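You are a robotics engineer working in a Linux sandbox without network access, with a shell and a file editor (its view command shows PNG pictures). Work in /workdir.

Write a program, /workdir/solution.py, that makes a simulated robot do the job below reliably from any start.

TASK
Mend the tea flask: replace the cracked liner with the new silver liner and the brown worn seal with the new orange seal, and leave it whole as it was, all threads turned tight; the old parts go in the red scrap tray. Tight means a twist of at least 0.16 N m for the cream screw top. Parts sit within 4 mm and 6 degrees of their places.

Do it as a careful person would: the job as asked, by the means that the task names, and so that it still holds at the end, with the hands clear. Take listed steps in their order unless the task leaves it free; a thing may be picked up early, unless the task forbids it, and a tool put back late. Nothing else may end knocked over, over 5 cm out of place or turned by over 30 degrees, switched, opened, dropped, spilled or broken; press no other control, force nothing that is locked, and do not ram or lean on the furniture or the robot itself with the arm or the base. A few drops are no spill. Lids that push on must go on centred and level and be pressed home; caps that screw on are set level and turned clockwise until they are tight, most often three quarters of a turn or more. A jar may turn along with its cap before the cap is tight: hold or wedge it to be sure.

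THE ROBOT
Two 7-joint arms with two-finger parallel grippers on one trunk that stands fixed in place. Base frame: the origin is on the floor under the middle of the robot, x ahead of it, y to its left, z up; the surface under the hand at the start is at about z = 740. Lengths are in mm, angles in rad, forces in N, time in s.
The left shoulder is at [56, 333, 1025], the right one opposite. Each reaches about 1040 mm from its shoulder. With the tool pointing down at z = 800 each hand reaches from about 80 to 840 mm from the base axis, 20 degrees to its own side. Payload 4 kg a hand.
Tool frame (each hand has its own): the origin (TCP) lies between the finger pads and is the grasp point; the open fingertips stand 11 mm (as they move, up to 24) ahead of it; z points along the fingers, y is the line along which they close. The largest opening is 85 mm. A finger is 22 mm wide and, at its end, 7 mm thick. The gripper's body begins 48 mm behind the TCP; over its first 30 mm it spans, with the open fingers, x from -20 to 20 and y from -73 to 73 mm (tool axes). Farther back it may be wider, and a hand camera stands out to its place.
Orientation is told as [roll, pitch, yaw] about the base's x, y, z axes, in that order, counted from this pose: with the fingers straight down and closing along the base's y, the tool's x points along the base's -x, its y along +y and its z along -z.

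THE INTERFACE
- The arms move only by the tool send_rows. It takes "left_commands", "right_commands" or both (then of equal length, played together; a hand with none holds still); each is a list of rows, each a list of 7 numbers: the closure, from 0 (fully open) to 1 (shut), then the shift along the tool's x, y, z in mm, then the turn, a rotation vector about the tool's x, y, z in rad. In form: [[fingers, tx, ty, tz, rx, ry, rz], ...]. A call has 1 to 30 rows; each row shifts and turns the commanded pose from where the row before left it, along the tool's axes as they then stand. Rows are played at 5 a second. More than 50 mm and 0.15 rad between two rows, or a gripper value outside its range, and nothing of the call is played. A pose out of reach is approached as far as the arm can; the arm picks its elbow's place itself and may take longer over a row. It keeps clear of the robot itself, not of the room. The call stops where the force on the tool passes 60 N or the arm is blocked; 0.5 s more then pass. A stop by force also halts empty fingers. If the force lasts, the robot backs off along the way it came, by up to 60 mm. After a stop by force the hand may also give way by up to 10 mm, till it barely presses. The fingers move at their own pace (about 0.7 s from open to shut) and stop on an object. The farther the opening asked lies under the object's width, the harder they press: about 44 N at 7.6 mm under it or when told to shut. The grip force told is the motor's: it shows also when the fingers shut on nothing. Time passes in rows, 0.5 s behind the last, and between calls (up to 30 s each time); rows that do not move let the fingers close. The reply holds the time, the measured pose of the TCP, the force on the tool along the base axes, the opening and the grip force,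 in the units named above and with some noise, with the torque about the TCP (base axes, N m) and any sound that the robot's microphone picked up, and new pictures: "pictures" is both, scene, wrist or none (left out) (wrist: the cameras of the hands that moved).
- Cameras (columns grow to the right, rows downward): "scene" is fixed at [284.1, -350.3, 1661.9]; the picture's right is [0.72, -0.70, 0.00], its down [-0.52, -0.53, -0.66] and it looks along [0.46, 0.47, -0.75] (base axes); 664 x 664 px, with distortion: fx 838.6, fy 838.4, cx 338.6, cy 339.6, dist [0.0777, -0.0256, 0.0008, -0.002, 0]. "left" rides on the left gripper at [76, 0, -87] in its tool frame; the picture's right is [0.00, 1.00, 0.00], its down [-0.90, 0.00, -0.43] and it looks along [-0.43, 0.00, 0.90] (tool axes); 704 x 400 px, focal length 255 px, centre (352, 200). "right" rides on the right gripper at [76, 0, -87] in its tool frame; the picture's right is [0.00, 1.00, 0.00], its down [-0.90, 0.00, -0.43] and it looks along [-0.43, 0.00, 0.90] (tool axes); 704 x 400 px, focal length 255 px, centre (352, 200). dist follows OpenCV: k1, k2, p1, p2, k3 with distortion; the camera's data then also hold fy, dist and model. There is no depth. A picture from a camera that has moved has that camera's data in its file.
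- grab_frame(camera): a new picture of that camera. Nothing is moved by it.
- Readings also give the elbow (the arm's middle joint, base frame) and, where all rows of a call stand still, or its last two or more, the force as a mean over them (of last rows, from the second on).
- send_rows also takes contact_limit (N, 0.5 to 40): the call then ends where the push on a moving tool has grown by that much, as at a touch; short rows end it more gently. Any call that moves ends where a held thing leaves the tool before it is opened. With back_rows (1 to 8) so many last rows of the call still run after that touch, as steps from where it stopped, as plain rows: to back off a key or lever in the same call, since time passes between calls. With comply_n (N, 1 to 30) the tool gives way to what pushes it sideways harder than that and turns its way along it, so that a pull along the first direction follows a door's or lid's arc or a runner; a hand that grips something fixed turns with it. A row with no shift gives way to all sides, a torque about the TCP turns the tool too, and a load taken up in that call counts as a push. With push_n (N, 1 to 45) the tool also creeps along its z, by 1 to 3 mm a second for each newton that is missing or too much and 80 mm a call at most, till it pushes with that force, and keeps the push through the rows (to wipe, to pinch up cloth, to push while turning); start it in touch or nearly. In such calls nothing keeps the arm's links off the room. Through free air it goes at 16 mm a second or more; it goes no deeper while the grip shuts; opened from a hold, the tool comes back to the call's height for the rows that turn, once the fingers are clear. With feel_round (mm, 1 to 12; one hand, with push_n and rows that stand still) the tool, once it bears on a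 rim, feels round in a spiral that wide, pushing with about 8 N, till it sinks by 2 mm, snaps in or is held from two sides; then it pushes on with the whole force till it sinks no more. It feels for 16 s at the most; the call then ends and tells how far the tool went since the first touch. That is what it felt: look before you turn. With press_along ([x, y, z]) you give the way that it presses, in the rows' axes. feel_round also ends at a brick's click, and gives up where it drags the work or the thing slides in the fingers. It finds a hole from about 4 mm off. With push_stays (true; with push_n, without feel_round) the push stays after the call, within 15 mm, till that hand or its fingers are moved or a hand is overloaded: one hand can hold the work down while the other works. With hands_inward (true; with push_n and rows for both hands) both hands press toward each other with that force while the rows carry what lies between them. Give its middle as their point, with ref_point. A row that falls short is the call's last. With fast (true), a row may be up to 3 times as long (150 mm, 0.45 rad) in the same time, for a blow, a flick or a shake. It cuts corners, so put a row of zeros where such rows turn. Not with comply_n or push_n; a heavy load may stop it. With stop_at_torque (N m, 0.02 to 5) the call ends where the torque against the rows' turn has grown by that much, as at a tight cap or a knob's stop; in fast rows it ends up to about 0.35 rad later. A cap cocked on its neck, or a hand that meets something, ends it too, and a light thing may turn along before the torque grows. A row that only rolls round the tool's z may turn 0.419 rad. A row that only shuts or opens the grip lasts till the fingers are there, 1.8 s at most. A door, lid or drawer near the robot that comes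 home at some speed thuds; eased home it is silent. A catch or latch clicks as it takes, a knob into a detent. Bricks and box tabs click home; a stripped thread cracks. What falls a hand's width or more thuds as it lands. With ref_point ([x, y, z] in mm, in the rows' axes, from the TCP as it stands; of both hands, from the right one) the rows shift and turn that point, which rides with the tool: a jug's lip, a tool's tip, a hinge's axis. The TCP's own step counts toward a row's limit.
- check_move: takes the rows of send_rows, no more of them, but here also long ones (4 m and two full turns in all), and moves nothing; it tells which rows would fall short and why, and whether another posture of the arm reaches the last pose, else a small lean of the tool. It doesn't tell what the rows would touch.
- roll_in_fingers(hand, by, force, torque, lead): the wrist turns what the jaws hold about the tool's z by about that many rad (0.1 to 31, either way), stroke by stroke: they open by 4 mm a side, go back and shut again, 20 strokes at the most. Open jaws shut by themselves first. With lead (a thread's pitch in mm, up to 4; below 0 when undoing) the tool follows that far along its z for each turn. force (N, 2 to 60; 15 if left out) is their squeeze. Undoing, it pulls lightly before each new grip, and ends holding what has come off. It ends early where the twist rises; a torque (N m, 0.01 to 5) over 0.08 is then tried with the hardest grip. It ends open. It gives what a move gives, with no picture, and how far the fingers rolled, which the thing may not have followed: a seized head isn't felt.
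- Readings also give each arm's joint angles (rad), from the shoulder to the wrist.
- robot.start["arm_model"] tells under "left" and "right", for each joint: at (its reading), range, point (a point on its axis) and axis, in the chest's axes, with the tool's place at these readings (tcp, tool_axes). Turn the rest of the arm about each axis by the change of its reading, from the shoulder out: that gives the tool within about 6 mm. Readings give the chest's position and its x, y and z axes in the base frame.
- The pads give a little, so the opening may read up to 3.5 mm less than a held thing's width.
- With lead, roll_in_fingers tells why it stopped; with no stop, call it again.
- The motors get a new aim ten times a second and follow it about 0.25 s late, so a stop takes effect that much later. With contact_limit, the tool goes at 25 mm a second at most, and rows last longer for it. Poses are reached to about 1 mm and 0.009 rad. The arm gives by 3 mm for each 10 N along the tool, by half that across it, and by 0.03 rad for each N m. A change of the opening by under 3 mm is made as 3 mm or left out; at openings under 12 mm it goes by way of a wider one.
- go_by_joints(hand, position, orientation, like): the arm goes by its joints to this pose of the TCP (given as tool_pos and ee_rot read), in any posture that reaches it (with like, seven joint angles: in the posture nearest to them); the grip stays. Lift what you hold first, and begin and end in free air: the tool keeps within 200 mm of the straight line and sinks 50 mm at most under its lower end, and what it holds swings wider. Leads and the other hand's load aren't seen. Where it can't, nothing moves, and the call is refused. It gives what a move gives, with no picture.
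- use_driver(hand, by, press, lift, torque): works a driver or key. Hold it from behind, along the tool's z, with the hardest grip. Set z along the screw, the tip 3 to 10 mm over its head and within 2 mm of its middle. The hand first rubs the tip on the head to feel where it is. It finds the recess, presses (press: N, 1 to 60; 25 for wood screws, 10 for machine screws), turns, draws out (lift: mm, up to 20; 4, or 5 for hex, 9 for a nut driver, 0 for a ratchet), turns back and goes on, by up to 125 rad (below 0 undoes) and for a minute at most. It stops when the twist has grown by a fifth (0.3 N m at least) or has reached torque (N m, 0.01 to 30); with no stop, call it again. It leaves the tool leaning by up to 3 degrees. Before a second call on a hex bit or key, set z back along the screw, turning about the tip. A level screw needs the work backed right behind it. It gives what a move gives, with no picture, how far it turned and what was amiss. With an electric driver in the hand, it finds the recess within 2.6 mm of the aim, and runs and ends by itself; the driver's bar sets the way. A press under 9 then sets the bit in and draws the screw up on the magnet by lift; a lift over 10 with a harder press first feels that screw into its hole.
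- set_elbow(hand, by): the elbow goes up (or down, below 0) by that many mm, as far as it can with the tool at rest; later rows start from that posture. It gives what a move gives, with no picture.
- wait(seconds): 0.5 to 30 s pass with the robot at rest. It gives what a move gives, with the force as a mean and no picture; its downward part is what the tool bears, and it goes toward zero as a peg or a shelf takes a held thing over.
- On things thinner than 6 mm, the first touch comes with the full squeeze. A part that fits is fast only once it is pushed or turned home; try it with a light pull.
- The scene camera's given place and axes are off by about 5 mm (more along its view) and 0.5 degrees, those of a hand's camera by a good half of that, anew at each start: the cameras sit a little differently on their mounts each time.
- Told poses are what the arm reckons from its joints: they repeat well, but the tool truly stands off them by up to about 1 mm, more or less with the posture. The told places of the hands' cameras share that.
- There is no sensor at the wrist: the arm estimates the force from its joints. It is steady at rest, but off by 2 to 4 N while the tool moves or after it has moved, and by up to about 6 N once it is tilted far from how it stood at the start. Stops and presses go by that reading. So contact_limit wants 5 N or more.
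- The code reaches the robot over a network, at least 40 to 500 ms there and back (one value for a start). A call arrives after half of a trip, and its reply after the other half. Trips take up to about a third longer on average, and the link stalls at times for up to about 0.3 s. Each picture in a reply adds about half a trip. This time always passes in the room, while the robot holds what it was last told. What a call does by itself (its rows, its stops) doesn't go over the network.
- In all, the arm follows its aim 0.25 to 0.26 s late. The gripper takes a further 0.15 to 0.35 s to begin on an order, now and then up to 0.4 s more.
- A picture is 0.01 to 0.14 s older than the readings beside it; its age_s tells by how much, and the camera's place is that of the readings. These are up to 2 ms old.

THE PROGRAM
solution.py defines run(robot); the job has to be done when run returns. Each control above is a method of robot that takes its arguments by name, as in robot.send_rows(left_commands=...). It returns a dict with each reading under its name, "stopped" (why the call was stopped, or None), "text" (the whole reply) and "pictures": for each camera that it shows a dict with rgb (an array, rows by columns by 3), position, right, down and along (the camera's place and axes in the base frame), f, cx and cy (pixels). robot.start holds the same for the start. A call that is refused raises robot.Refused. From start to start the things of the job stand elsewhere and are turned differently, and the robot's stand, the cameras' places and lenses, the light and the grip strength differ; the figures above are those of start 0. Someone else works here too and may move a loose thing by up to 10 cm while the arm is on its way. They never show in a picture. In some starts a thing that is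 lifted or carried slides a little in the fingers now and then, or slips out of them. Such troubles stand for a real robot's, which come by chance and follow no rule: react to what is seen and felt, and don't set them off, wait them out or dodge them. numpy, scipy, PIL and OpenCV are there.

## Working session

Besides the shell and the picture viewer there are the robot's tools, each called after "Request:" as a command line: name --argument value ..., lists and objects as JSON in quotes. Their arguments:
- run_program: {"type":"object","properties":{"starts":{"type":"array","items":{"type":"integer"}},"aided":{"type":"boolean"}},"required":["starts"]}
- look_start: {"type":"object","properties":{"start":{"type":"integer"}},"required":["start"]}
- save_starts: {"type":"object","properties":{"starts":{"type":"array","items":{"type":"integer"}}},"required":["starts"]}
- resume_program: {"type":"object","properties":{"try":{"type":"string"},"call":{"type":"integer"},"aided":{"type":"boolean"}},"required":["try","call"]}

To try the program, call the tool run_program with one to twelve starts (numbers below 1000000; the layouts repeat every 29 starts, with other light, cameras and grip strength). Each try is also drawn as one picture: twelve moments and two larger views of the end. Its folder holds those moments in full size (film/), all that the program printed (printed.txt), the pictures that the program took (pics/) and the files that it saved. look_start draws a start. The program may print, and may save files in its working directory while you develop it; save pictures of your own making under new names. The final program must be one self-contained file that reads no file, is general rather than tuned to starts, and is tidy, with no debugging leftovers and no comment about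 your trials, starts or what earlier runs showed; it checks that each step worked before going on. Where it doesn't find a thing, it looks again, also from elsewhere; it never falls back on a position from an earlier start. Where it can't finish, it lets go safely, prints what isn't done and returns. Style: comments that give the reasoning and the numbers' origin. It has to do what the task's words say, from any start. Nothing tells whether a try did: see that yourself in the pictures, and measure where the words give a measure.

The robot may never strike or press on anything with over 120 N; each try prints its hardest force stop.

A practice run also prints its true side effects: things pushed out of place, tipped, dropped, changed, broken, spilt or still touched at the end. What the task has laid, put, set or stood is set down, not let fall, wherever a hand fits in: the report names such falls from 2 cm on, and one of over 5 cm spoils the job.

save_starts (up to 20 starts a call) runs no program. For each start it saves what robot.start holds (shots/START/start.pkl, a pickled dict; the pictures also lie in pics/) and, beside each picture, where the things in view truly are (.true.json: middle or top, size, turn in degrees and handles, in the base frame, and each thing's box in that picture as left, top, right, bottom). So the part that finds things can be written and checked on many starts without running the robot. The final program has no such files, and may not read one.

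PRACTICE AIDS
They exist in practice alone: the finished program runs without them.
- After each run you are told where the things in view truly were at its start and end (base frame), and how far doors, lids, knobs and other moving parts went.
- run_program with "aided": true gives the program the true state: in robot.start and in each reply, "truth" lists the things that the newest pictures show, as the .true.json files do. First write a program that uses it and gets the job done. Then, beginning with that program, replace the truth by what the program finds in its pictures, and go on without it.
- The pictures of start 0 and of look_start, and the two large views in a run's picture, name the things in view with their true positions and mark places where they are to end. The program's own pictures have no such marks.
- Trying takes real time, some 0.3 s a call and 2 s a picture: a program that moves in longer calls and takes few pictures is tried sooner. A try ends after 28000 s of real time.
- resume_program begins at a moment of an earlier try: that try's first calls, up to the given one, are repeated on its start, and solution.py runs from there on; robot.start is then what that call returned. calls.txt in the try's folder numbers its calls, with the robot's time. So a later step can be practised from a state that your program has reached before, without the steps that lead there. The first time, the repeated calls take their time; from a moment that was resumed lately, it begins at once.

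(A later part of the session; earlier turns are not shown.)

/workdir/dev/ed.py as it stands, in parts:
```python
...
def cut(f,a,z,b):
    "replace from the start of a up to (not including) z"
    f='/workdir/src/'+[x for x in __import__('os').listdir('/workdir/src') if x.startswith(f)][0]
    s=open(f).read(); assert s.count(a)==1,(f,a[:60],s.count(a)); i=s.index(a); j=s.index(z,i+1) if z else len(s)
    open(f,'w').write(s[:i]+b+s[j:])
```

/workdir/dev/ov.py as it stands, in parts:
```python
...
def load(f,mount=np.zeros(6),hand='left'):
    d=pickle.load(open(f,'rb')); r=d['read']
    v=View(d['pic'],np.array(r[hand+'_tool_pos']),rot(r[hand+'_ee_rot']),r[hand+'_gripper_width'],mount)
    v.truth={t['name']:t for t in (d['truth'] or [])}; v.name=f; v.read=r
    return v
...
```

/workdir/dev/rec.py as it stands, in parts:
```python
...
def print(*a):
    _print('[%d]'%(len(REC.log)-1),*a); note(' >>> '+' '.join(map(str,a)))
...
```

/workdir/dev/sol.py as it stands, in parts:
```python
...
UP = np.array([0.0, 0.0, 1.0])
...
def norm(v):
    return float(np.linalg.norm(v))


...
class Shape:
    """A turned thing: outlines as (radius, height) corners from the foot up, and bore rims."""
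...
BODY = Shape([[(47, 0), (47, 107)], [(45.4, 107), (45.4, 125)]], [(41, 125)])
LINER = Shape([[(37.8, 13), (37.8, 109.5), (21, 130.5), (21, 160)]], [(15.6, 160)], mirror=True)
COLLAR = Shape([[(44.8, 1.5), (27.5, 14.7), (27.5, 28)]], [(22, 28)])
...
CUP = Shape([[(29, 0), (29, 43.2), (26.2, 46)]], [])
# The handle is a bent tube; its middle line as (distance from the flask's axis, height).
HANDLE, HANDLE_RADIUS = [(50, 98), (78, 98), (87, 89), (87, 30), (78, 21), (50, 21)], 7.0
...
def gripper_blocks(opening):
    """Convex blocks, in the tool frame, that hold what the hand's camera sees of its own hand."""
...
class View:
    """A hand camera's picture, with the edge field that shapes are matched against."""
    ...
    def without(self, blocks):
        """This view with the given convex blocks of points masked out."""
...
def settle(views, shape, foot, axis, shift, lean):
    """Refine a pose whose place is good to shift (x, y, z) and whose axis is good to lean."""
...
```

```bash
cd /workdir; cat src/s6_job.py; cat dev/build.py dev/rec.py; ls dev
```

```text
# ---------------------------------------------------------------- the job

def note(text):
    print(text)


FAINT = 0.3                          # a mirror, or cream on the pale table, shows only half its edges


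def liner(name):
    return Part(name, LINER, Grip(131.6, 42, 68), Grip(92, 75.6, 85, tilts=(0.0, -0.25, -0.5)), seat=6.0, sure=FAINT)


# A squeeze across a rubber ring makes it oval, so that it would bind on the liner's neck. There it
# is held by its wall instead.
ACROSS_SEAL = Grip(1.5, 26, 66, squashes=True)
BY_WALL = Grip(7.0, 13.6, 24, aside=18.3, tilts=(0.0,))
# The screw top is turned about the tool's own axis.
TO_TURN = Grip(51.5, 66, 85, tilts=(0.0,))
HELPER_TILT = 1.22                   # 20 degrees from level keeps its wrist off the table
HELPER_WAITS = Pose(np.array([420.0, -330.0, 1080.0]), math.pi / 2, HELPER_TILT)


def holding(foot, handle):
    """The right hand's pose at the handle's upright bar, between its two bends."""
    return Pose(foot + 87 * heading(handle) + 66 * UP, handle + math.pi, HELPER_TILT + 0 * handle)


class Job(Handling):
    def __init__(self, robot):
        self.old_liner, self.new_liner = liner("cracked liner"), liner("new liner")
        self.old_seal = Part("worn seal", SEAL, ACROSS_SEAL, flask_grip=BY_WALL, seat=156.0, colour=is_brown)
        self.new_seal = Part("new seal", SEAL, ACROSS_SEAL, flask_grip=BY_WALL, seat=156.0, proud=3.0, colour=is_orange)
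        self.collar = Part("collar", COLLAR, Grip(17.8, 55, 80), seat=125.0)
        self.top = Part("screw top", TOP, Grip(51.5, 66, 85), seat=112.0, proud=8.0, sure=FAINT, colour=is_black)
        self.cup = Part("cup", CUP, Grip(17.5, 58, 85), seat=175.0, press=15.0, colour=is_teal)
        # The flask is carried by the neck of its screw top.
        flask = Part("flask", BODY, Grip(163.5, 66, 85, tilts=(0.0, 0.1, 0.2, 0.3, 0.4, 0.5)), sure=FAINT)
        super().__init__(robot, flask, [self.old_liner, self.collar, self.old_seal, self.top, self.cup])
        self.first_shot = robot.start["pictures"]["left"], self.hand.p, self.hand.axes, self.hand.opening
        self.home = self.workplace = self.mouth = None
        self.reserved = np.zeros((0, 4))

    # -- places

    def survey(self):
        """Clear the right hand out of the way, calibrate the left camera and map the table."""
        self.helper.go(Pose(np.array([380.0, -360.0, 1130.0]), self.helper.face))
        self.helper.unwind(HELPER_WAITS, ready_for=holding(np.array([420.0, 80.0, TABLE]), -math.pi / 2))
        self.hand.jaws(85)
        self.hand.unwind(SURVEY[0])
        shots = [self.first_shot]
        for survey in (SURVEY, SECOND_SURVEY):
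            for pose in survey:
                self.hand.go(pose, step=48)
                shots.append(self.hand.shoot())
            self.hand.mount = np.median([find_mount(*shot[:3]) for shot in shots], axis=0)
            views = [self.hand.view(*shot) for shot in shots]
            board, tray = find_board(views), find_tray(views)
            if board and tray:
                break
        else:
            raise Lost("the board and the scrap tray are not both to be seen")
        self.bench = Bench(views, board, tray)
        for part in (self.flask, self.new_seal, self.new_liner):
            self.bench.things.append(part)
            self.pick_out(part, views, board.centre, 650)
        for part in self.bench.things:
            if part.foot is None:
                self.search(part, board.centre)

    def choose_workplace(self):
        """A level spot where the left hand can lift a liner straight out of the flask and the
        right one reaches the handle, away from the table's edge."""
        spots = self.bench.places(self.flask, self.bench.board.at(-200, 0), 400, 15)
        spots = spots[(self.bench.flat(spots) > 60) & (self.room(spots, None) > 110)]
        index, handles = every(np.arange(len(spots)), (-1.57, -1.4, -1.25))
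        spots = spots[index]
        poses = holding(spots, handles)
        upright = Pose(spots, self.hand.outward(spots), 0 * handles)
        arm = poses.p[:, None] - np.array([[0], [150], [300]]) * poses.axes[:, None, :, 2]
        costs = (effort(self.hand, upright.moved(170 * UP), 170) + 6 * self.helper.strain(poses)
                 + np.abs(apart(spots, SHOULDER["left"]) - 460) / 80 + np.abs(spots[:, 1] - 80) / 150
                 + np.maximum(200 - self.bench.inland(spots), 0) / 50 + 2 * (handles + 1.57)
                 + np.maximum(self.bench.tray.inset(arm).max(1) + 110, 0) / 30)
        best = easiest(self.helper, poses, costs - effort(self.helper, poses, 0), gripper_balls(50), self.bench.discs(), 0)
        self.workplace = Goal(spots[best][None], handle=handles[best])
        balls = gripper_balls(50)
        self.reserved = np.vstack([(*spots[best][:2], 60, 0), self.flask.discs,
                                   np.c_[(poses.p[best] + balls[:, :3] @ poses[best].axes.T)[:, :2], balls[:, 3], 0 * balls[:, 3]]])
        note(f"   workplace {spots[best]} {handles[best]}")

    def room(self, points, part):
        """The distance from each point to the nearest thing or reserved place."""
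        discs = np.vstack([self.reserved] + [thing.discs for thing in self.bench.others(part)])
        nearest = (apart(points[:, None], discs) - discs[:, 2]).min(1)
        return np.minimum(nearest, -self.bench.tray.inset(points))

    def parking(self, part):
        """The goal of standing the part on a free and level spot, best beside the workplace."""
        def goal():
            spots = self.bench.places(part, self.bench.board.at(-100, 100), 400, 25)
            room = self.room(spots, part) - part.shape.radius
            fit_ones = (self.bench.flat(spots) > part.shape.radius + 10) & (room > 30)
            costs = (apart(spots, self.workplace.places[0] + (30, 200, 0)) / 200 + np.maximum(75 - room, 0) / 20
                     + np.maximum(160 - self.bench.inland(spots), 0) / 40)
            return Goal(spots[fit_ones], costs[fit_ones])
        return goal

    def in_tray(self, part):
        """The goal of standing the part in the scrap tray. The liner is the harder one to reach
        far with, so the seal leaves it the nearest corner."""
        def goal():
            tray = self.bench.tray
            spots = self.bench.on_ground(np.array([tray.at(u, v) for u, v in zip(*every(range(-54, 55, 9), (-18, 0, 18)))]))
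            costs = apart(spots, SHOULDER["left"])
            if part is self.old_seal:
                other, gap = spots[costs.argmin()], 85
            else:
                other, gap = self.old_seal.middle, 72
            return Goal(spots, (costs - costs.min()) / 100 + np.maximum(gap - apart(spots, other), 0) / 3)
        return goal

    def in_flask(self, part):
        """The goal of seating the part. The collar and the seal go round the liner's neck, which
        may stand up to 3 mm off the flask's axis."""
        def goal():
            centre = self.flask.foot
            if self.held:
                view = self.peek()
                self.confirm(self.flask, view)
                centre = self.find_mouth(view) if part in (self.collar, self.new_seal) else self.flask.foot
            return Goal(np.array([[*centre[:2], self.flask.foot[2] + part.seat]]), on_flask=True)
        return goal

    def peek(self):
        """A view of the flask from straight above, with the load held back beside it."""
        face = self.hand.outward(self.flask.foot)
        beside = self.flask.foot + self.flask.shape.height * UP - (self.held.part.shape.radius + 30) * heading(face)
        self.travel(self.held.standing(beside, np.array([face]))[0])
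        return self.look()

    def find_mouth(self, view):
        rim = replace(LINER, above=150.0)
        feet = grid(self.flask.foot + self.new_liner.seat * UP, 8, 1).reshape(-1, 3)
        self.mouth = settle([view], rim, feet[scan([view], rim, feet, UP).argmax()], UP, (2, 2, 0.3), 0.001)[0]
        note(f"   mouth {self.mouth - self.flask.foot} {rate([view], rim, self.mouth, UP):.2f}")
        return self.mouth

    # -- steps

    def bring(self, part, goal, done):
        """Move the part till a look shows that it stands as it should."""
        for _ in range(6):
            if part.foot is not None and done():
                return
            self.move(part, goal)
        raise Trouble(f"the {part.name} doesn't stay where it is put")

    def park(self, part):
        self.bring(part, self.parking(part), lambda: part.upright and not self.on_flask(part))

    def scrap(self, part):
        self.bring(part, self.in_tray(part), lambda: self.bench.tray.inset(part.middle) > 0)

    def seated(self, part, proud, aside=3.5):
        """Whether the part was seen in its seat, a little inside the task's 4 mm and 6 degrees."""
        off = part.middle - self.flask.foot - (part.seat + part.shape.height / 2) * UP
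        note(f"   off {off} lean {math.degrees(math.acos(part.axis[2])):.1f}")
        return norm(off[:2]) < aside and -3.5 < off[2] < proud + 3.5 and part.axis[2] > math.cos(math.radians(5))

    def lay_on(self, part):
        self.bring(part, self.in_flask(part), lambda: self.seated(part, part.proud))

    def count_on(self, part):
        """From now on the part is one with the flask."""
        self.bench.things.remove(part)
        self.stack.append(part)
        self.restack()

    def seat(self, part):
        self.lay_on(part)
        self.count_on(part)

    def carry_flask(self, goal):
        def there():
            return apart(self.flask.foot, goal.places[0]) < 12 and abs(wrap(self.flask.handle - goal.handle)) < 0.15
        self.bring(self.flask, lambda: goal, there)

    def hold_flask(self):
        """Stand the flask on the workplace, and take its handle in the right hand."""
        self.home = self.home or Goal(self.flask.foot[None], handle=self.flask.handle)
        self.carry_flask(self.workplace)
        pose = holding(self.flask.foot, self.flask.handle)
        self.helper.jaws(50)
        self.travel(pose.moved(-75 * pose.axes[:, 2]), self.helper)
        if not self.notice(self.look()) and not self.helper.feel(pose):
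            self.helper.jaws(0)
        if abs(self.helper.opening - 2 * HANDLE_RADIUS) > 4:
            self.let_handle_go()
            raise Trouble("the right hand missed the handle")

    def let_handle_go(self):
        self.helper.jaws(50)
        pose = self.helper.pose
        self.helper.go(pose.moved(-75 * pose.axes[:, 2]), step=15)
        self.travel(HELPER_WAITS, self.helper)

    def reach_to_turn(self):
        self.reach(self.top, lambda: (TO_TURN, self.best_grasp(self.top, TO_TURN, None), None))

    def unscrew(self):
        """Undo the screw top, and keep it in the hand."""
        self.reach_to_turn()
        start = self.hand.p
        # The thread has two turns with a pitch of 4 mm. A third turn is to spare.
        self.hand.roll(-3 * math.tau, force=30, lead=-4)
        note(f"   {self.hand.reading['stopped']} | {self.hand.p - start} {self.hand.opening}")
        self.hand.jaws(0)
        if self.hand.feel(self.hand.pose.moved(10 * UP), limit=10):
            raise Trouble("the screw top is still on its thread")
        self.top.foot = self.top.foot + (self.hand.p - start) * UP
        if not self.grasp(self.top, TO_TURN):
            raise Trouble("the screw top is not in the jaws")

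    def take_top_off(self):
        if self.top in self.stack:
            self.unscrew()
        self.park(self.top)

    def centre_seal(self):
        """Push a seal that lies askew on the liner to the middle of its mouth, from two directions."""
        opening = 2 * SEAL.radius - 1
        height = self.flask.foot[2] + self.new_seal.seat + 3 + finger_length(opening)
        for turn in (-math.pi / 4, math.pi / 4):
            pose = Pose(self.mouth, self.hand.outward(self.mouth) + turn).at_height(height)
            self.hand.jaws(85)
            self.travel(pose)
            self.hand.feel(pose)
            self.hand.jaws(opening)
            self.hand.jaws(85)
            self.hand.rise(30)

    def fit_seal(self):
        """Lay the new seal on, and press it home with a fingertip on either side of its mouth."""
        seal = self.new_seal
        self.bring(seal, self.in_flask(seal), lambda: self.on_flask(seal))
        if not self.seated(seal, seal.proud):
            self.centre_seal()
        self.hand.jaws(34)
        home = self.flask.foot[2] + seal.seat + SEAL.height + finger_length(34)
        pose = Pose(self.mouth, self.hand.face).at_height(home)
        self.travel(pose)
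        self.hand.feel(pose.moved(-12 * UP), limit=15)
        # Touch tells its height better than the camera does.
        down = abs(self.hand.p[2] - home) < 2.5
        note(f"   pressed {self.hand.p - pose.p}")
        self.hand.rise(40)
        self.hand.jaws(85)
        if not self.confirm(seal, self.look()):
            self.search(seal, seal.middle)
        if not (down and self.seated(seal, seal.proud)):
            raise Trouble("the new seal is not home")
        self.count_on(seal)

    def screw_top_on(self):
        top = self.top
        self.lay_on(top)
        self.reach_to_turn()
        # The torque is read to about 0.2 N m only, so the 0.16 N m wanted are passed by that much.
        self.hand.roll(2.5 * math.tau, force=30, torque=0.3, lead=4)
        note(f"   {self.hand.reading['stopped']} {self.hand.opening}")
        self.hand.jaws(0)
        tight = self.hand.send([[0, 0, 0, 0, 0, 0.02]] * 30, stop_at_torque=0.5)
        note(f"   {tight}")
        # The turning has drawn the flask under the hand.
        self.flask.foot = np.r_[self.hand.p[:2], self.flask.foot[2]]
        top.foot = self.flask.foot + top.seat * UP
        self.hand.jaws(85)
        self.hand.rise(75)
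        if not tight:
            raise Trouble("the screw top is not tight yet")
        if self.confirm(top, self.look()) and not self.seated(top, 0.5, aside=10):
            self.unscrew()
            self.hand.rise(20, step=7)
            raise Trouble("the screw top has jammed before it was down")
        self.count_on(top)

    def run(self):
        steps = [("find the things", self.survey),
                 ("find room to work", self.choose_workplace),
                 ("stand the new liner up", lambda: self.park(self.new_liner)),
                 ("take the cup off", lambda: self.park(self.cup)),
                 ("get hold of the flask", self.hold_flask),
                 ("take the screw top off", self.take_top_off),
                 ("scrap the worn seal", lambda: self.scrap(self.old_seal)),
                 ("take the collar off", lambda: self.park(self.collar)),
                 ("scrap the cracked liner", lambda: self.scrap(self.old_liner)),
                 ("put the new liner in", lambda: self.seat(self.new_liner)),
                 ("put the collar back", lambda: self.seat(self.collar)),
                 ("fit the new seal", self.fit_seal),
                 ("screw the top on tight", self.screw_top_on),
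                 ("let the flask go", self.let_handle_go),
                 ("stand the flask back", lambda: self.carry_flask(self.home)),
                 ("put the cup on", lambda: self.seat(self.cup))]
        try:
            while steps:
                note(f"== {steps[0][0]}")
                self.attempt(steps[0][1])
                del steps[0]
            print("The flask is mended.")
        except Exception as failure:     # whatever ends the job early, the hands still let go
            note("CRASH " + __import__("traceback").format_exc())
            print(f"Giving up: {failure}. Not done: {', '.join(name for name, _ in steps)}.")
        with suppress(Trouble, self.hand.robot.Refused):
            self.let_go()
        if self.flask_held:
            with suppress(Trouble, self.hand.robot.Refused):
                self.let_handle_go()


def run(robot):
    np.set_printoptions(precision=1, suppress=True)
    Job(robot).run()
import sys,glob
parts=sorted(glob.glob('/workdir/src/s*.py'))
s=''.join(open(p).read() for p in parts)
open('/workdir/dev/sol.py','w').write(s)
if len(sys.argv)>1:
    for extra in sys.argv[1:]:
        if extra!='final': s+='\n\n'+open(extra).read()
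    open('/workdir/solution.py','w').write(s)
# ---- development only: record every call and reply
import pickle as _pk, traceback as _tb
def _pack(rep):
    r=dict(rep)
    if r.get('pictures'):
        r['pictures']={k:dict(v,rgb=cv2.imencode('.png',v['rgb'])[1]) for k,v in r['pictures'].items()}
    return r
_notes=open('notes.txt','w')
def note(text):
    _notes.write('[%d %.0fs]%s\n'%(len(REC.log)-1,REC.time,text)); _notes.flush()
_print=print
def print(*a):
    _print('[%d]'%(len(REC.log)-1),*a); note(' >>> '+' '.join(map(str,a)))
class _Rec:
    def __init__(s,robot):
        s._r=robot; s.start=robot.start; s.Refused=robot.Refused; s.log=[('start',{},_pack(robot.start))]; s.truth={}; s.time=0; s._note(robot.start)
    def _note(s,rep):
        s.time=rep.get('time',s.time)
        for t in rep.get('truth') or []: s.truth[t['name']]=t
    def __getattr__(s,name):
        f=getattr(s._r,name)
        def call(**kw):
            try: rep=f(**kw)
            except s.Refused as e:
                s.log.append((name,kw,e)); print('   REFUSED',name,e); raise
            s.log.append((name,kw,_pack(rep))); s._note(rep)
            for ln in rep['text'].split('\n'):
                if name!='set_elbow' and ('heard' in ln or 'out of reach' in ln or 'left the tool' in ln or 'passe' in ln or 'blocked' in ln): note('   !! '+ln[:150])
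            return rep
        return call
_run=run
def run(robot):
    global REC
    REC=_Rec(robot)
    try: _run(REC)
    except Exception as e: print("CRASH",repr(e)," < ".join("%s:%d"%(f.name,f.lineno) for f in _tb.extract_tb(e.__traceback__)[::-1]))
    finally: _pk.dump(REC.log,open('log.pkl','wb'))
__pycache__
a_tmp.py
base.py
build.py
cal0.py
cal1.py
ed.py
kin.py
layouts.py
lg.py
mkhold.py
mont.py
mount0.npy
moved.py
ortho.py
ov.py
p.sh
rec.py
replay.py
restore.py
sealstat.py
shapes.py
side.py
slides.py
slips.py
sol.py
state.pkl
state.py
t_a.py
t_seal.py
t_survey.py
t_twist.py
tr.py
tt.py
twist.py
```

```bash
cd /workdir; cat dev/mkhold.py dev/shapes.py dev/ed.py dev/t_survey.py; ls -la /tmp/hold.pkl /tmp/ground.pkl; ls runs | tail -20; df -h /workdir | tail -1
```

```text
"""in-hand samples: picture, hand pose, hold as taken (from the notes), truth"""
import sys,re; sys.path.insert(0,'/workdir/dev')
from lg import *
f=lambda s:np.array([float(x) for x in s.split()])
TN={'cup':'teal flask cup','screw top':'cream screw top','worn seal':'brown worn seal','new seal':'new orange seal','collar':'black collar','cracked liner':'cracked liner','new liner':'new silver liner','flask':'teal tea flask'}
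S=[];G=[]
for d in sorted(sum([glob.glob('/workdir/runs/%s*'%a) for a in sys.argv[1:]],[])):
    log=pickle.load(open(d+'/log.pkl','rb'))
    if len(log)<100: continue
    def reading(i):
        while not(isinstance(log[i][2],dict) and 'left_tool_pos' in log[i][2]): i-=1
        r=log[i][2]; return np.array(r['left_tool_pos']),rot(r['left_ee_rot']),r['left_gripper_width']
    def pic(i):
        v=dict(log[i][2]['pictures']['left']); v['rgb']=cv2.imdecode(v['rgb'],cv2.IMREAD_UNCHANGED); return v
    idx=[i for i,(n,k,r) in enumerate(log) if i==0 or n=='grab_frame'][:4]
    mount=np.median([find_mount(pic(i),*reading(i)[:2]) for i in idx],0)
    last=None;taken=None
    for l in open(d+'/notes.txt'):
        m=re.match(r'\[(\d+) \d+s\]\s+([a-z ]+) (\d\.\d\d) at \[(.*?)\] \[(.*?)\]',l)
        if m:
            i=int(m.group(1)); last=(m.group(2),f(m.group(4)),f(m.group(5)))
            T={t['name']:t for t in log[i][2].get('truth') or []}
            if log[i][0]=='grab_frame' and i>12 and TN[last[0]] in T: G.append(dict(run=d[-11:],i=i,name=last[0],foot=last[1],axis=last[2],pic=log[i][2]['pictures']['left'],hand=reading(i),mount=mount,truth=T[TN[last[0]]]))
        m=re.match(r'\[(\d+) \d+s\]\s+width',l)
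        if m: taken=(last,reading(int(m.group(1))),int(m.group(1)))
        m=re.match(r'\[(\d+) \d+s\]\s+in hand (\S+) \[(.*?)\] \[(.*?)\]',l)
        if m:
            i=int(m.group(1)); T={t['name']:t for t in log[i][2].get('truth') or []}
            if TN[taken[0][0]] in T and taken[0][0]!='flask': S.append(dict(run=d[-11:],i=i,taken=taken,pic=log[i][2]['pictures']['left'],hand=reading(i),mount=mount,truth=T[TN[taken[0][0]]],old=(f(m.group(3)),f(m.group(4)))))
pickle.dump(S,open('/tmp/hold.pkl','wb')); pickle.dump(G,open('/tmp/ground.pkl','wb')); print(len(S),len(G))
"""mean residual of each circle of a shape as (dr, dh), at the true height"""
import sys; sys.path.insert(0,'/workdir/dev')
from lg import *
import sol
np.set_printoptions(precision=2,suppress=True)
G=pickle.load(open('/tmp/ground.pkl','rb'))
SH={'cup':CUP,'screw top':TOP,'worn seal':SEAL,'new seal':SEAL,'collar':COLLAR,'cracked liner':LINER,'new liner':LINER}
acc={};zb={}
for g in G:
    if g['name'] not in SH or g['truth'].get('tilt',0)>0 or g['axis'][2]<0.95: continue
    sh=SH[g['name']]; c=np.array(g['truth']['centre'],float)
    if np.linalg.norm(c[:2]-g['foot'][:2])>5: continue
    pic=dict(g['pic']); pic['rgb']=cv2.imdecode(pic['rgb'],cv2.IMREAD_UNCHANGED); p,A,w=g['hand']
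    v=View(pic,g['mount']).without(p+gripper_blocks(w)@A.T)
    z=np.mean(g['truth']['foot_top_z'])-sh.height/2; z=g['truth']['foot_top_z'][0]
    if v.eye[2]-z-sh.height>220: continue
    on=z>760 or (sh is LINER and z<747.5 and z>744)
    s2=replace(sh,above=112.) if sh is LINER and on else sh
    if on: zb.setdefault(g['name'],[]).append(g['foot'][2]-z)
    foot,ax=settle([v],s2,np.r_[c[:2],z],UP,(2,2,0.01),0.001)
    pts,tan=s2.edges(foot,UP,v.eye,2.0); found,n,wt=v.snap(pts,tan,1.5)
    q=pts-foot; r=np.hypot(q[:,0],q[:,1]); e=((found-v.project(pts))*n).sum(1)
    J=np.c_[((v.project(pts+0.1*q*(1,1,0)/r[:,None])-v.project(pts))*n).sum(1),((v.project(pts+0.1*UP)-v.project(pts))*n).sum(1)]*10
    for (r0,h0) in sum(sh.outlines,sh.bores):
        k=(abs(r-r0)<1e-3)&(abs(q[:,2]-h0)<1e-3)&(abs(tan[:,2])<1e-6)
        a=acc.setdefault((g['name'] if sh is not LINER else 'liner',r0,h0),[np.zeros((2,2)),np.zeros(2),0,0])
        a[0]+=J[k].T@(J[k]*wt[k,None]); a[1]+=J[k].T@(wt[k]*e[k]); a[2]+=wt[k].sum(); a[3]+=k.sum()
for k,a in sorted(acc.items()):
    if a[3]>200: print(k,np.linalg.solve(a[0]+1e-3*np.eye(2),a[1]),'w %.2f'%(a[2]/a[3]))
for k,v in zb.items(): print(k,'z bias %.1f sd %.1f'%(np.mean(v),np.std(v)),len(v))
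def sub(f,a,b):
    f='/workdir/src/'+[x for x in __import__('os').listdir('/workdir/src') if x.startswith(f)][0]
    s=open(f).read(); assert s.count(a)==1,(f,a[:60],s.count(a)); open(f,'w').write(s.replace(a,b))
def cut(f,a,z,b):
    "replace from the start of a up to (not including) z"
    f='/workdir/src/'+[x for x in __import__('os').listdir('/workdir/src') if x.startswith(f)][0]
    s=open(f).read(); assert s.count(a)==1,(f,a[:60],s.count(a)); i=s.index(a); j=s.index(z,i+1) if z else len(s)
    open(f,'w').write(s[:i]+b+s[j:])
def run(robot):
    L,R=Hand(robot,'left'),Hand(robot,'right')
    R.go(Pose(np.array([380,-360,1130.]),R.face))
    L.unwind(Pose(np.array([540,560,1110.]),0,0.45))
    L.look()
    for p in ((560,280,1110.),(520,-20,1110.)):
        L.go(Pose(np.array(p),0,0.45),step=48); L.look()
    c=np.array(robot.truth['teal flask cup']['centre']); d=c-SHOULDER['left']; az=bearing(d)
    c[2]=1020
    for t in np.arange(0,0.7,0.05):
        if joints('left',c,tool_axes(az,t))[1]<0.6: break
    P=Pose(c,az,t); L.go(P); print(t,L.p-c,L.reading['time'],L.reading['left_joint angles'])
    L.reading=robot.set_elbow(hand='left',by=150); print(L.p-c,L.reading['time'],L.reading['left_joint angles'],L.reading['stopped']); L.look()
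-rw-r--r-- 1 agent agent 327151674 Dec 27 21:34 /tmp/ground.pkl
-rw-r--r-- 1 agent agent 235730317 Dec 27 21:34 /tmp/hold.pkl
036_start17
036_start18
036_start19
036_start20
036_start21
036_start22
036_start23
036_start24
036_start25
036_start26
036_start27
037_start27
038_start27
038_start28
038_start29
038_start33
038_start34
038_start37
038_start38
038_start40
/dev/vda        252G  4.4G   77G   6% /
```

```bash
cd /workdir; python3 dev/build.py; time python3 dev/shapes.py; cat dev/lg.py | head -40
```

```text
('collar', 22, 28) [0.02 0.31] w 0.69
('collar', 27.5, 14.7) [0.07 0.22] w 0.77
('collar', 27.5, 28) [0.12 0.09] w 0.72
('collar', 44.8, 1.5) [0.1  0.34] w 0.83
('cup', 26.2, 46) [0.01 0.5 ] w 0.73
('cup', 29, 0) [-0.26 -1.84] w 0.83
('cup', 29, 43.2) [-0.   -0.18] w 0.93
('liner', 15.6, 160) [0.15 0.21] w 0.84
('liner', 21, 130.5) [0.02 0.25] w 0.63
('liner', 21, 160) [0.19 0.15] w 0.83
('liner', 37.8, 13) [0.03 2.46] w 0.49
('liner', 37.8, 109.5) [0.04 0.67] w 0.71
('new seal', 15.1, 14) [0.1  0.57] w 0.77
('new seal', 25.4, 0) [0.02 0.27] w 0.90
('new seal', 25.4, 14) [0.19 0.05] w 0.81
('screw top', 18.3, 85.5) [0.16 0.77] w 0.92
('screw top', 18.3, 97) [0.14 0.31] w 0.78
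('screw top', 24, 63.4) [0.02 0.9 ] w 0.63
('screw top', 24, 85) [-0.16  0.69] w 0.54
('screw top', 33, 38.5) [-0.08 -0.73] w 0.68
('screw top', 33, 63.4) [0.12 0.16] w 0.64
('screw top', 50.5, 0) [-0.15  4.79] w 0.66
('screw top', 50.5, 18) [ 0.24 -0.2 ] w 0.66
('worn seal', 15.1, 14) [0.13 0.06] w 0.68
('worn seal', 25.4, 0) [0.15 1.07] w 0.86
('worn seal', 25.4, 14) [0.13 0.12] w 0.79
screw top z bias 0.7 sd 0.6 115
worn seal z bias 0.7 sd 0.9 27
collar z bias 1.0 sd 0.9 58
cracked liner z bias 2.1 sd 0.8 29
new liner z bias 1.8 sd 0.8 35
new seal z bias 1.7 sd 0.6 58
cup z bias -0.3 sd 0.8 30
import sys; sys.path.insert(0,'/workdir/dev')
from ov import *
def loadlog(run):
    d=glob.glob('/workdir/runs/%s'%run)[0] if '/' not in run else run
    log=pickle.load(open(d+'/log.pkl','rb'))
    for n,kw,r in log:
        if isinstance(r,dict):
            for k,v in (r.get('pictures') or {}).items():
                v['rgb']=cv2.imdecode(v['rgb'],cv2.IMREAD_UNCHANGED)
    return log
def shots(log,hand='left'):
    out=[];last={};truth={}
    for i,(n,kw,r) in enumerate(log):
        if not isinstance(r,dict): continue
        if hand+'_tool_pos' in r: last=r
        for t in r.get('truth') or []: truth[t['name']]=t
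        if hand in (r.get('pictures') or {}):
            out.append((r['pictures'][hand],np.array(last[hand+'_tool_pos']),rot(last[hand+'_ee_rot']),last[hand+'_gripper_width'],i,dict(truth),last))
    return out
def views(log,mount=None,only=None):
    S=shots(log); out=[]
    if mount is None: mount=np.median([find_mount(*s[:3]) for s in S[1:4]],0)
    for k,(pic,p,A,w,i,truth,last) in enumerate(S):
        if only is not None and i not in only: continue
        v=View(pic,mount).without(p+gripper_blocks(w)@A.T); v.call=i; v.truth=truth; v.read=last; v.p=p; v.A=A; v.mount=mount; out.append(v)
    return out
def alltruth(log):
    T={}
    for n,_,r in log:
        if isinstance(r,dict):
            for t in r.get('truth') or []: T.setdefault(t['name'],t)
    return T
if __name__=='__main__':
    S=shots(loadlog(sys.argv[1])); print([s[4] for s in S])
    sel=[int(a) for a in sys.argv[2:]]
    sheet([label(s[0]['rgb'].copy(),'call %d'%s[4]) for s in S if s[4] in sel],2)
real	0m40.586s
user	0m38.423s
sys	0m2.251s
```

```bash
cd /workdir; python3 - <<'E'
import sys; sys.path.insert(0,'/workdir/dev')
from ed import *
cut('s2','LINER = Shape(','# The handle is a bent',
'''LINER = Shape([[(37.8, 13), (37.8, 110), (21.2, 130.5), (21.2, 160)]], [(15.75, 160)], mirror=True)
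COLLAR = Shape([[(44.9, 1.7), (27.6, 14.8), (27.6, 28)]], [(22, 28)])
SEAL = Shape([[(25.55, 0), (25.55, 14)]], [(15.2, 14)])
TOP = Shape([[(50.6, 0), (50.6, 18), (33.1, 38), (33.1, 63.4)], [(24, 63.4), (24, 85)],
             [(18.45, 85.7), (18.45, 97)]], [])
CUP = Shape([[(29, 0), (29, 43.2), (26.2, 46.2)]], [])
''')
E
python3 dev/build.py
cat > dev/zbias.py <<'E'
import sys; sys.path.insert(0,'/workdir/dev')
from lg import *
np.set_printoptions(precision=2,suppress=True)
G=pickle.load(open('/tmp/ground.pkl','rb'))
SH={'cup':CUP,'screw top':TOP,'worn seal':SEAL,'new seal':SEAL,'collar':COLLAR,'cracked liner':LINER,'new liner':LINER}
zb={}
for g in G:
    if g['name'] not in SH or g['truth'].get('tilt',0)>0 or g['axis'][2]<0.95: continue
    sh=SH[g['name']]; c=np.array(g['truth']['centre'],float); z=g['truth']['foot_top_z'][0]
    if np.linalg.norm(c[:2]-g['foot'][:2])>5: continue
    on=z>760 or (sh is LINER and z<747.5 and z>744)
    if not on: continue
    pic=dict(g['pic']); pic['rgb']=cv2.imdecode(pic['rgb'],cv2.IMREAD_UNCHANGED); p,A,w=g['hand']
    v=View(pic,g['mount']).without(p+gripper_blocks(w)@A.T)
    s2=replace(sh,above=112.) if sh is LINER else sh
    foot,ax=settle([v],s2,g['foot'],UP,(2,2,2),0.003 if sh.mirror else 0.05)
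    zb.setdefault(g['name'],[]).append([*(foot+ax*sh.height/2-np.r_[c[:2],z+sh.height/2]),np.degrees(np.arccos(min(1,ax[2])))])
for k,v in zb.items(): print(k,np.mean(v,0),np.std(v,0),np.abs(v).max(0),len(v))
E
time python3 dev/zbias.py
```

```text
screw top [-0.04  0.09  0.23  0.2 ] [0.74 0.56 0.65 0.13] [1.91 1.2  1.72 0.61] 115
worn seal [-0.3   0.3  -0.06  0.55] [0.66 0.49 0.9  0.31] [2.09 1.34 1.78 1.37] 27
collar [-0.25  0.08  0.45  0.46] [0.68 0.47 0.86 0.27] [2.18 1.29 2.06 1.09] 58
cracked liner [-0.5   0.29  0.83  0.04] [0.63 0.57 0.77 0.01] [1.87 1.27 2.05 0.06] 29
new liner [-0.16 -0.02  0.61  0.02] [0.61 0.46 0.73 0.01] [1.21 0.86 2.32 0.06] 35
new seal [0.21 0.01 0.94 0.75] [0.58 0.48 0.62 0.44] [1.36 1.15 2.22 1.88] 58
cup [-0.56  0.04 -0.3   0.44] [0.59 0.58 0.84 0.28] [1.83 1.33 2.27 1.13] 30
real	0m19.707s
user	0m18.501s
sys	0m1.397s
```

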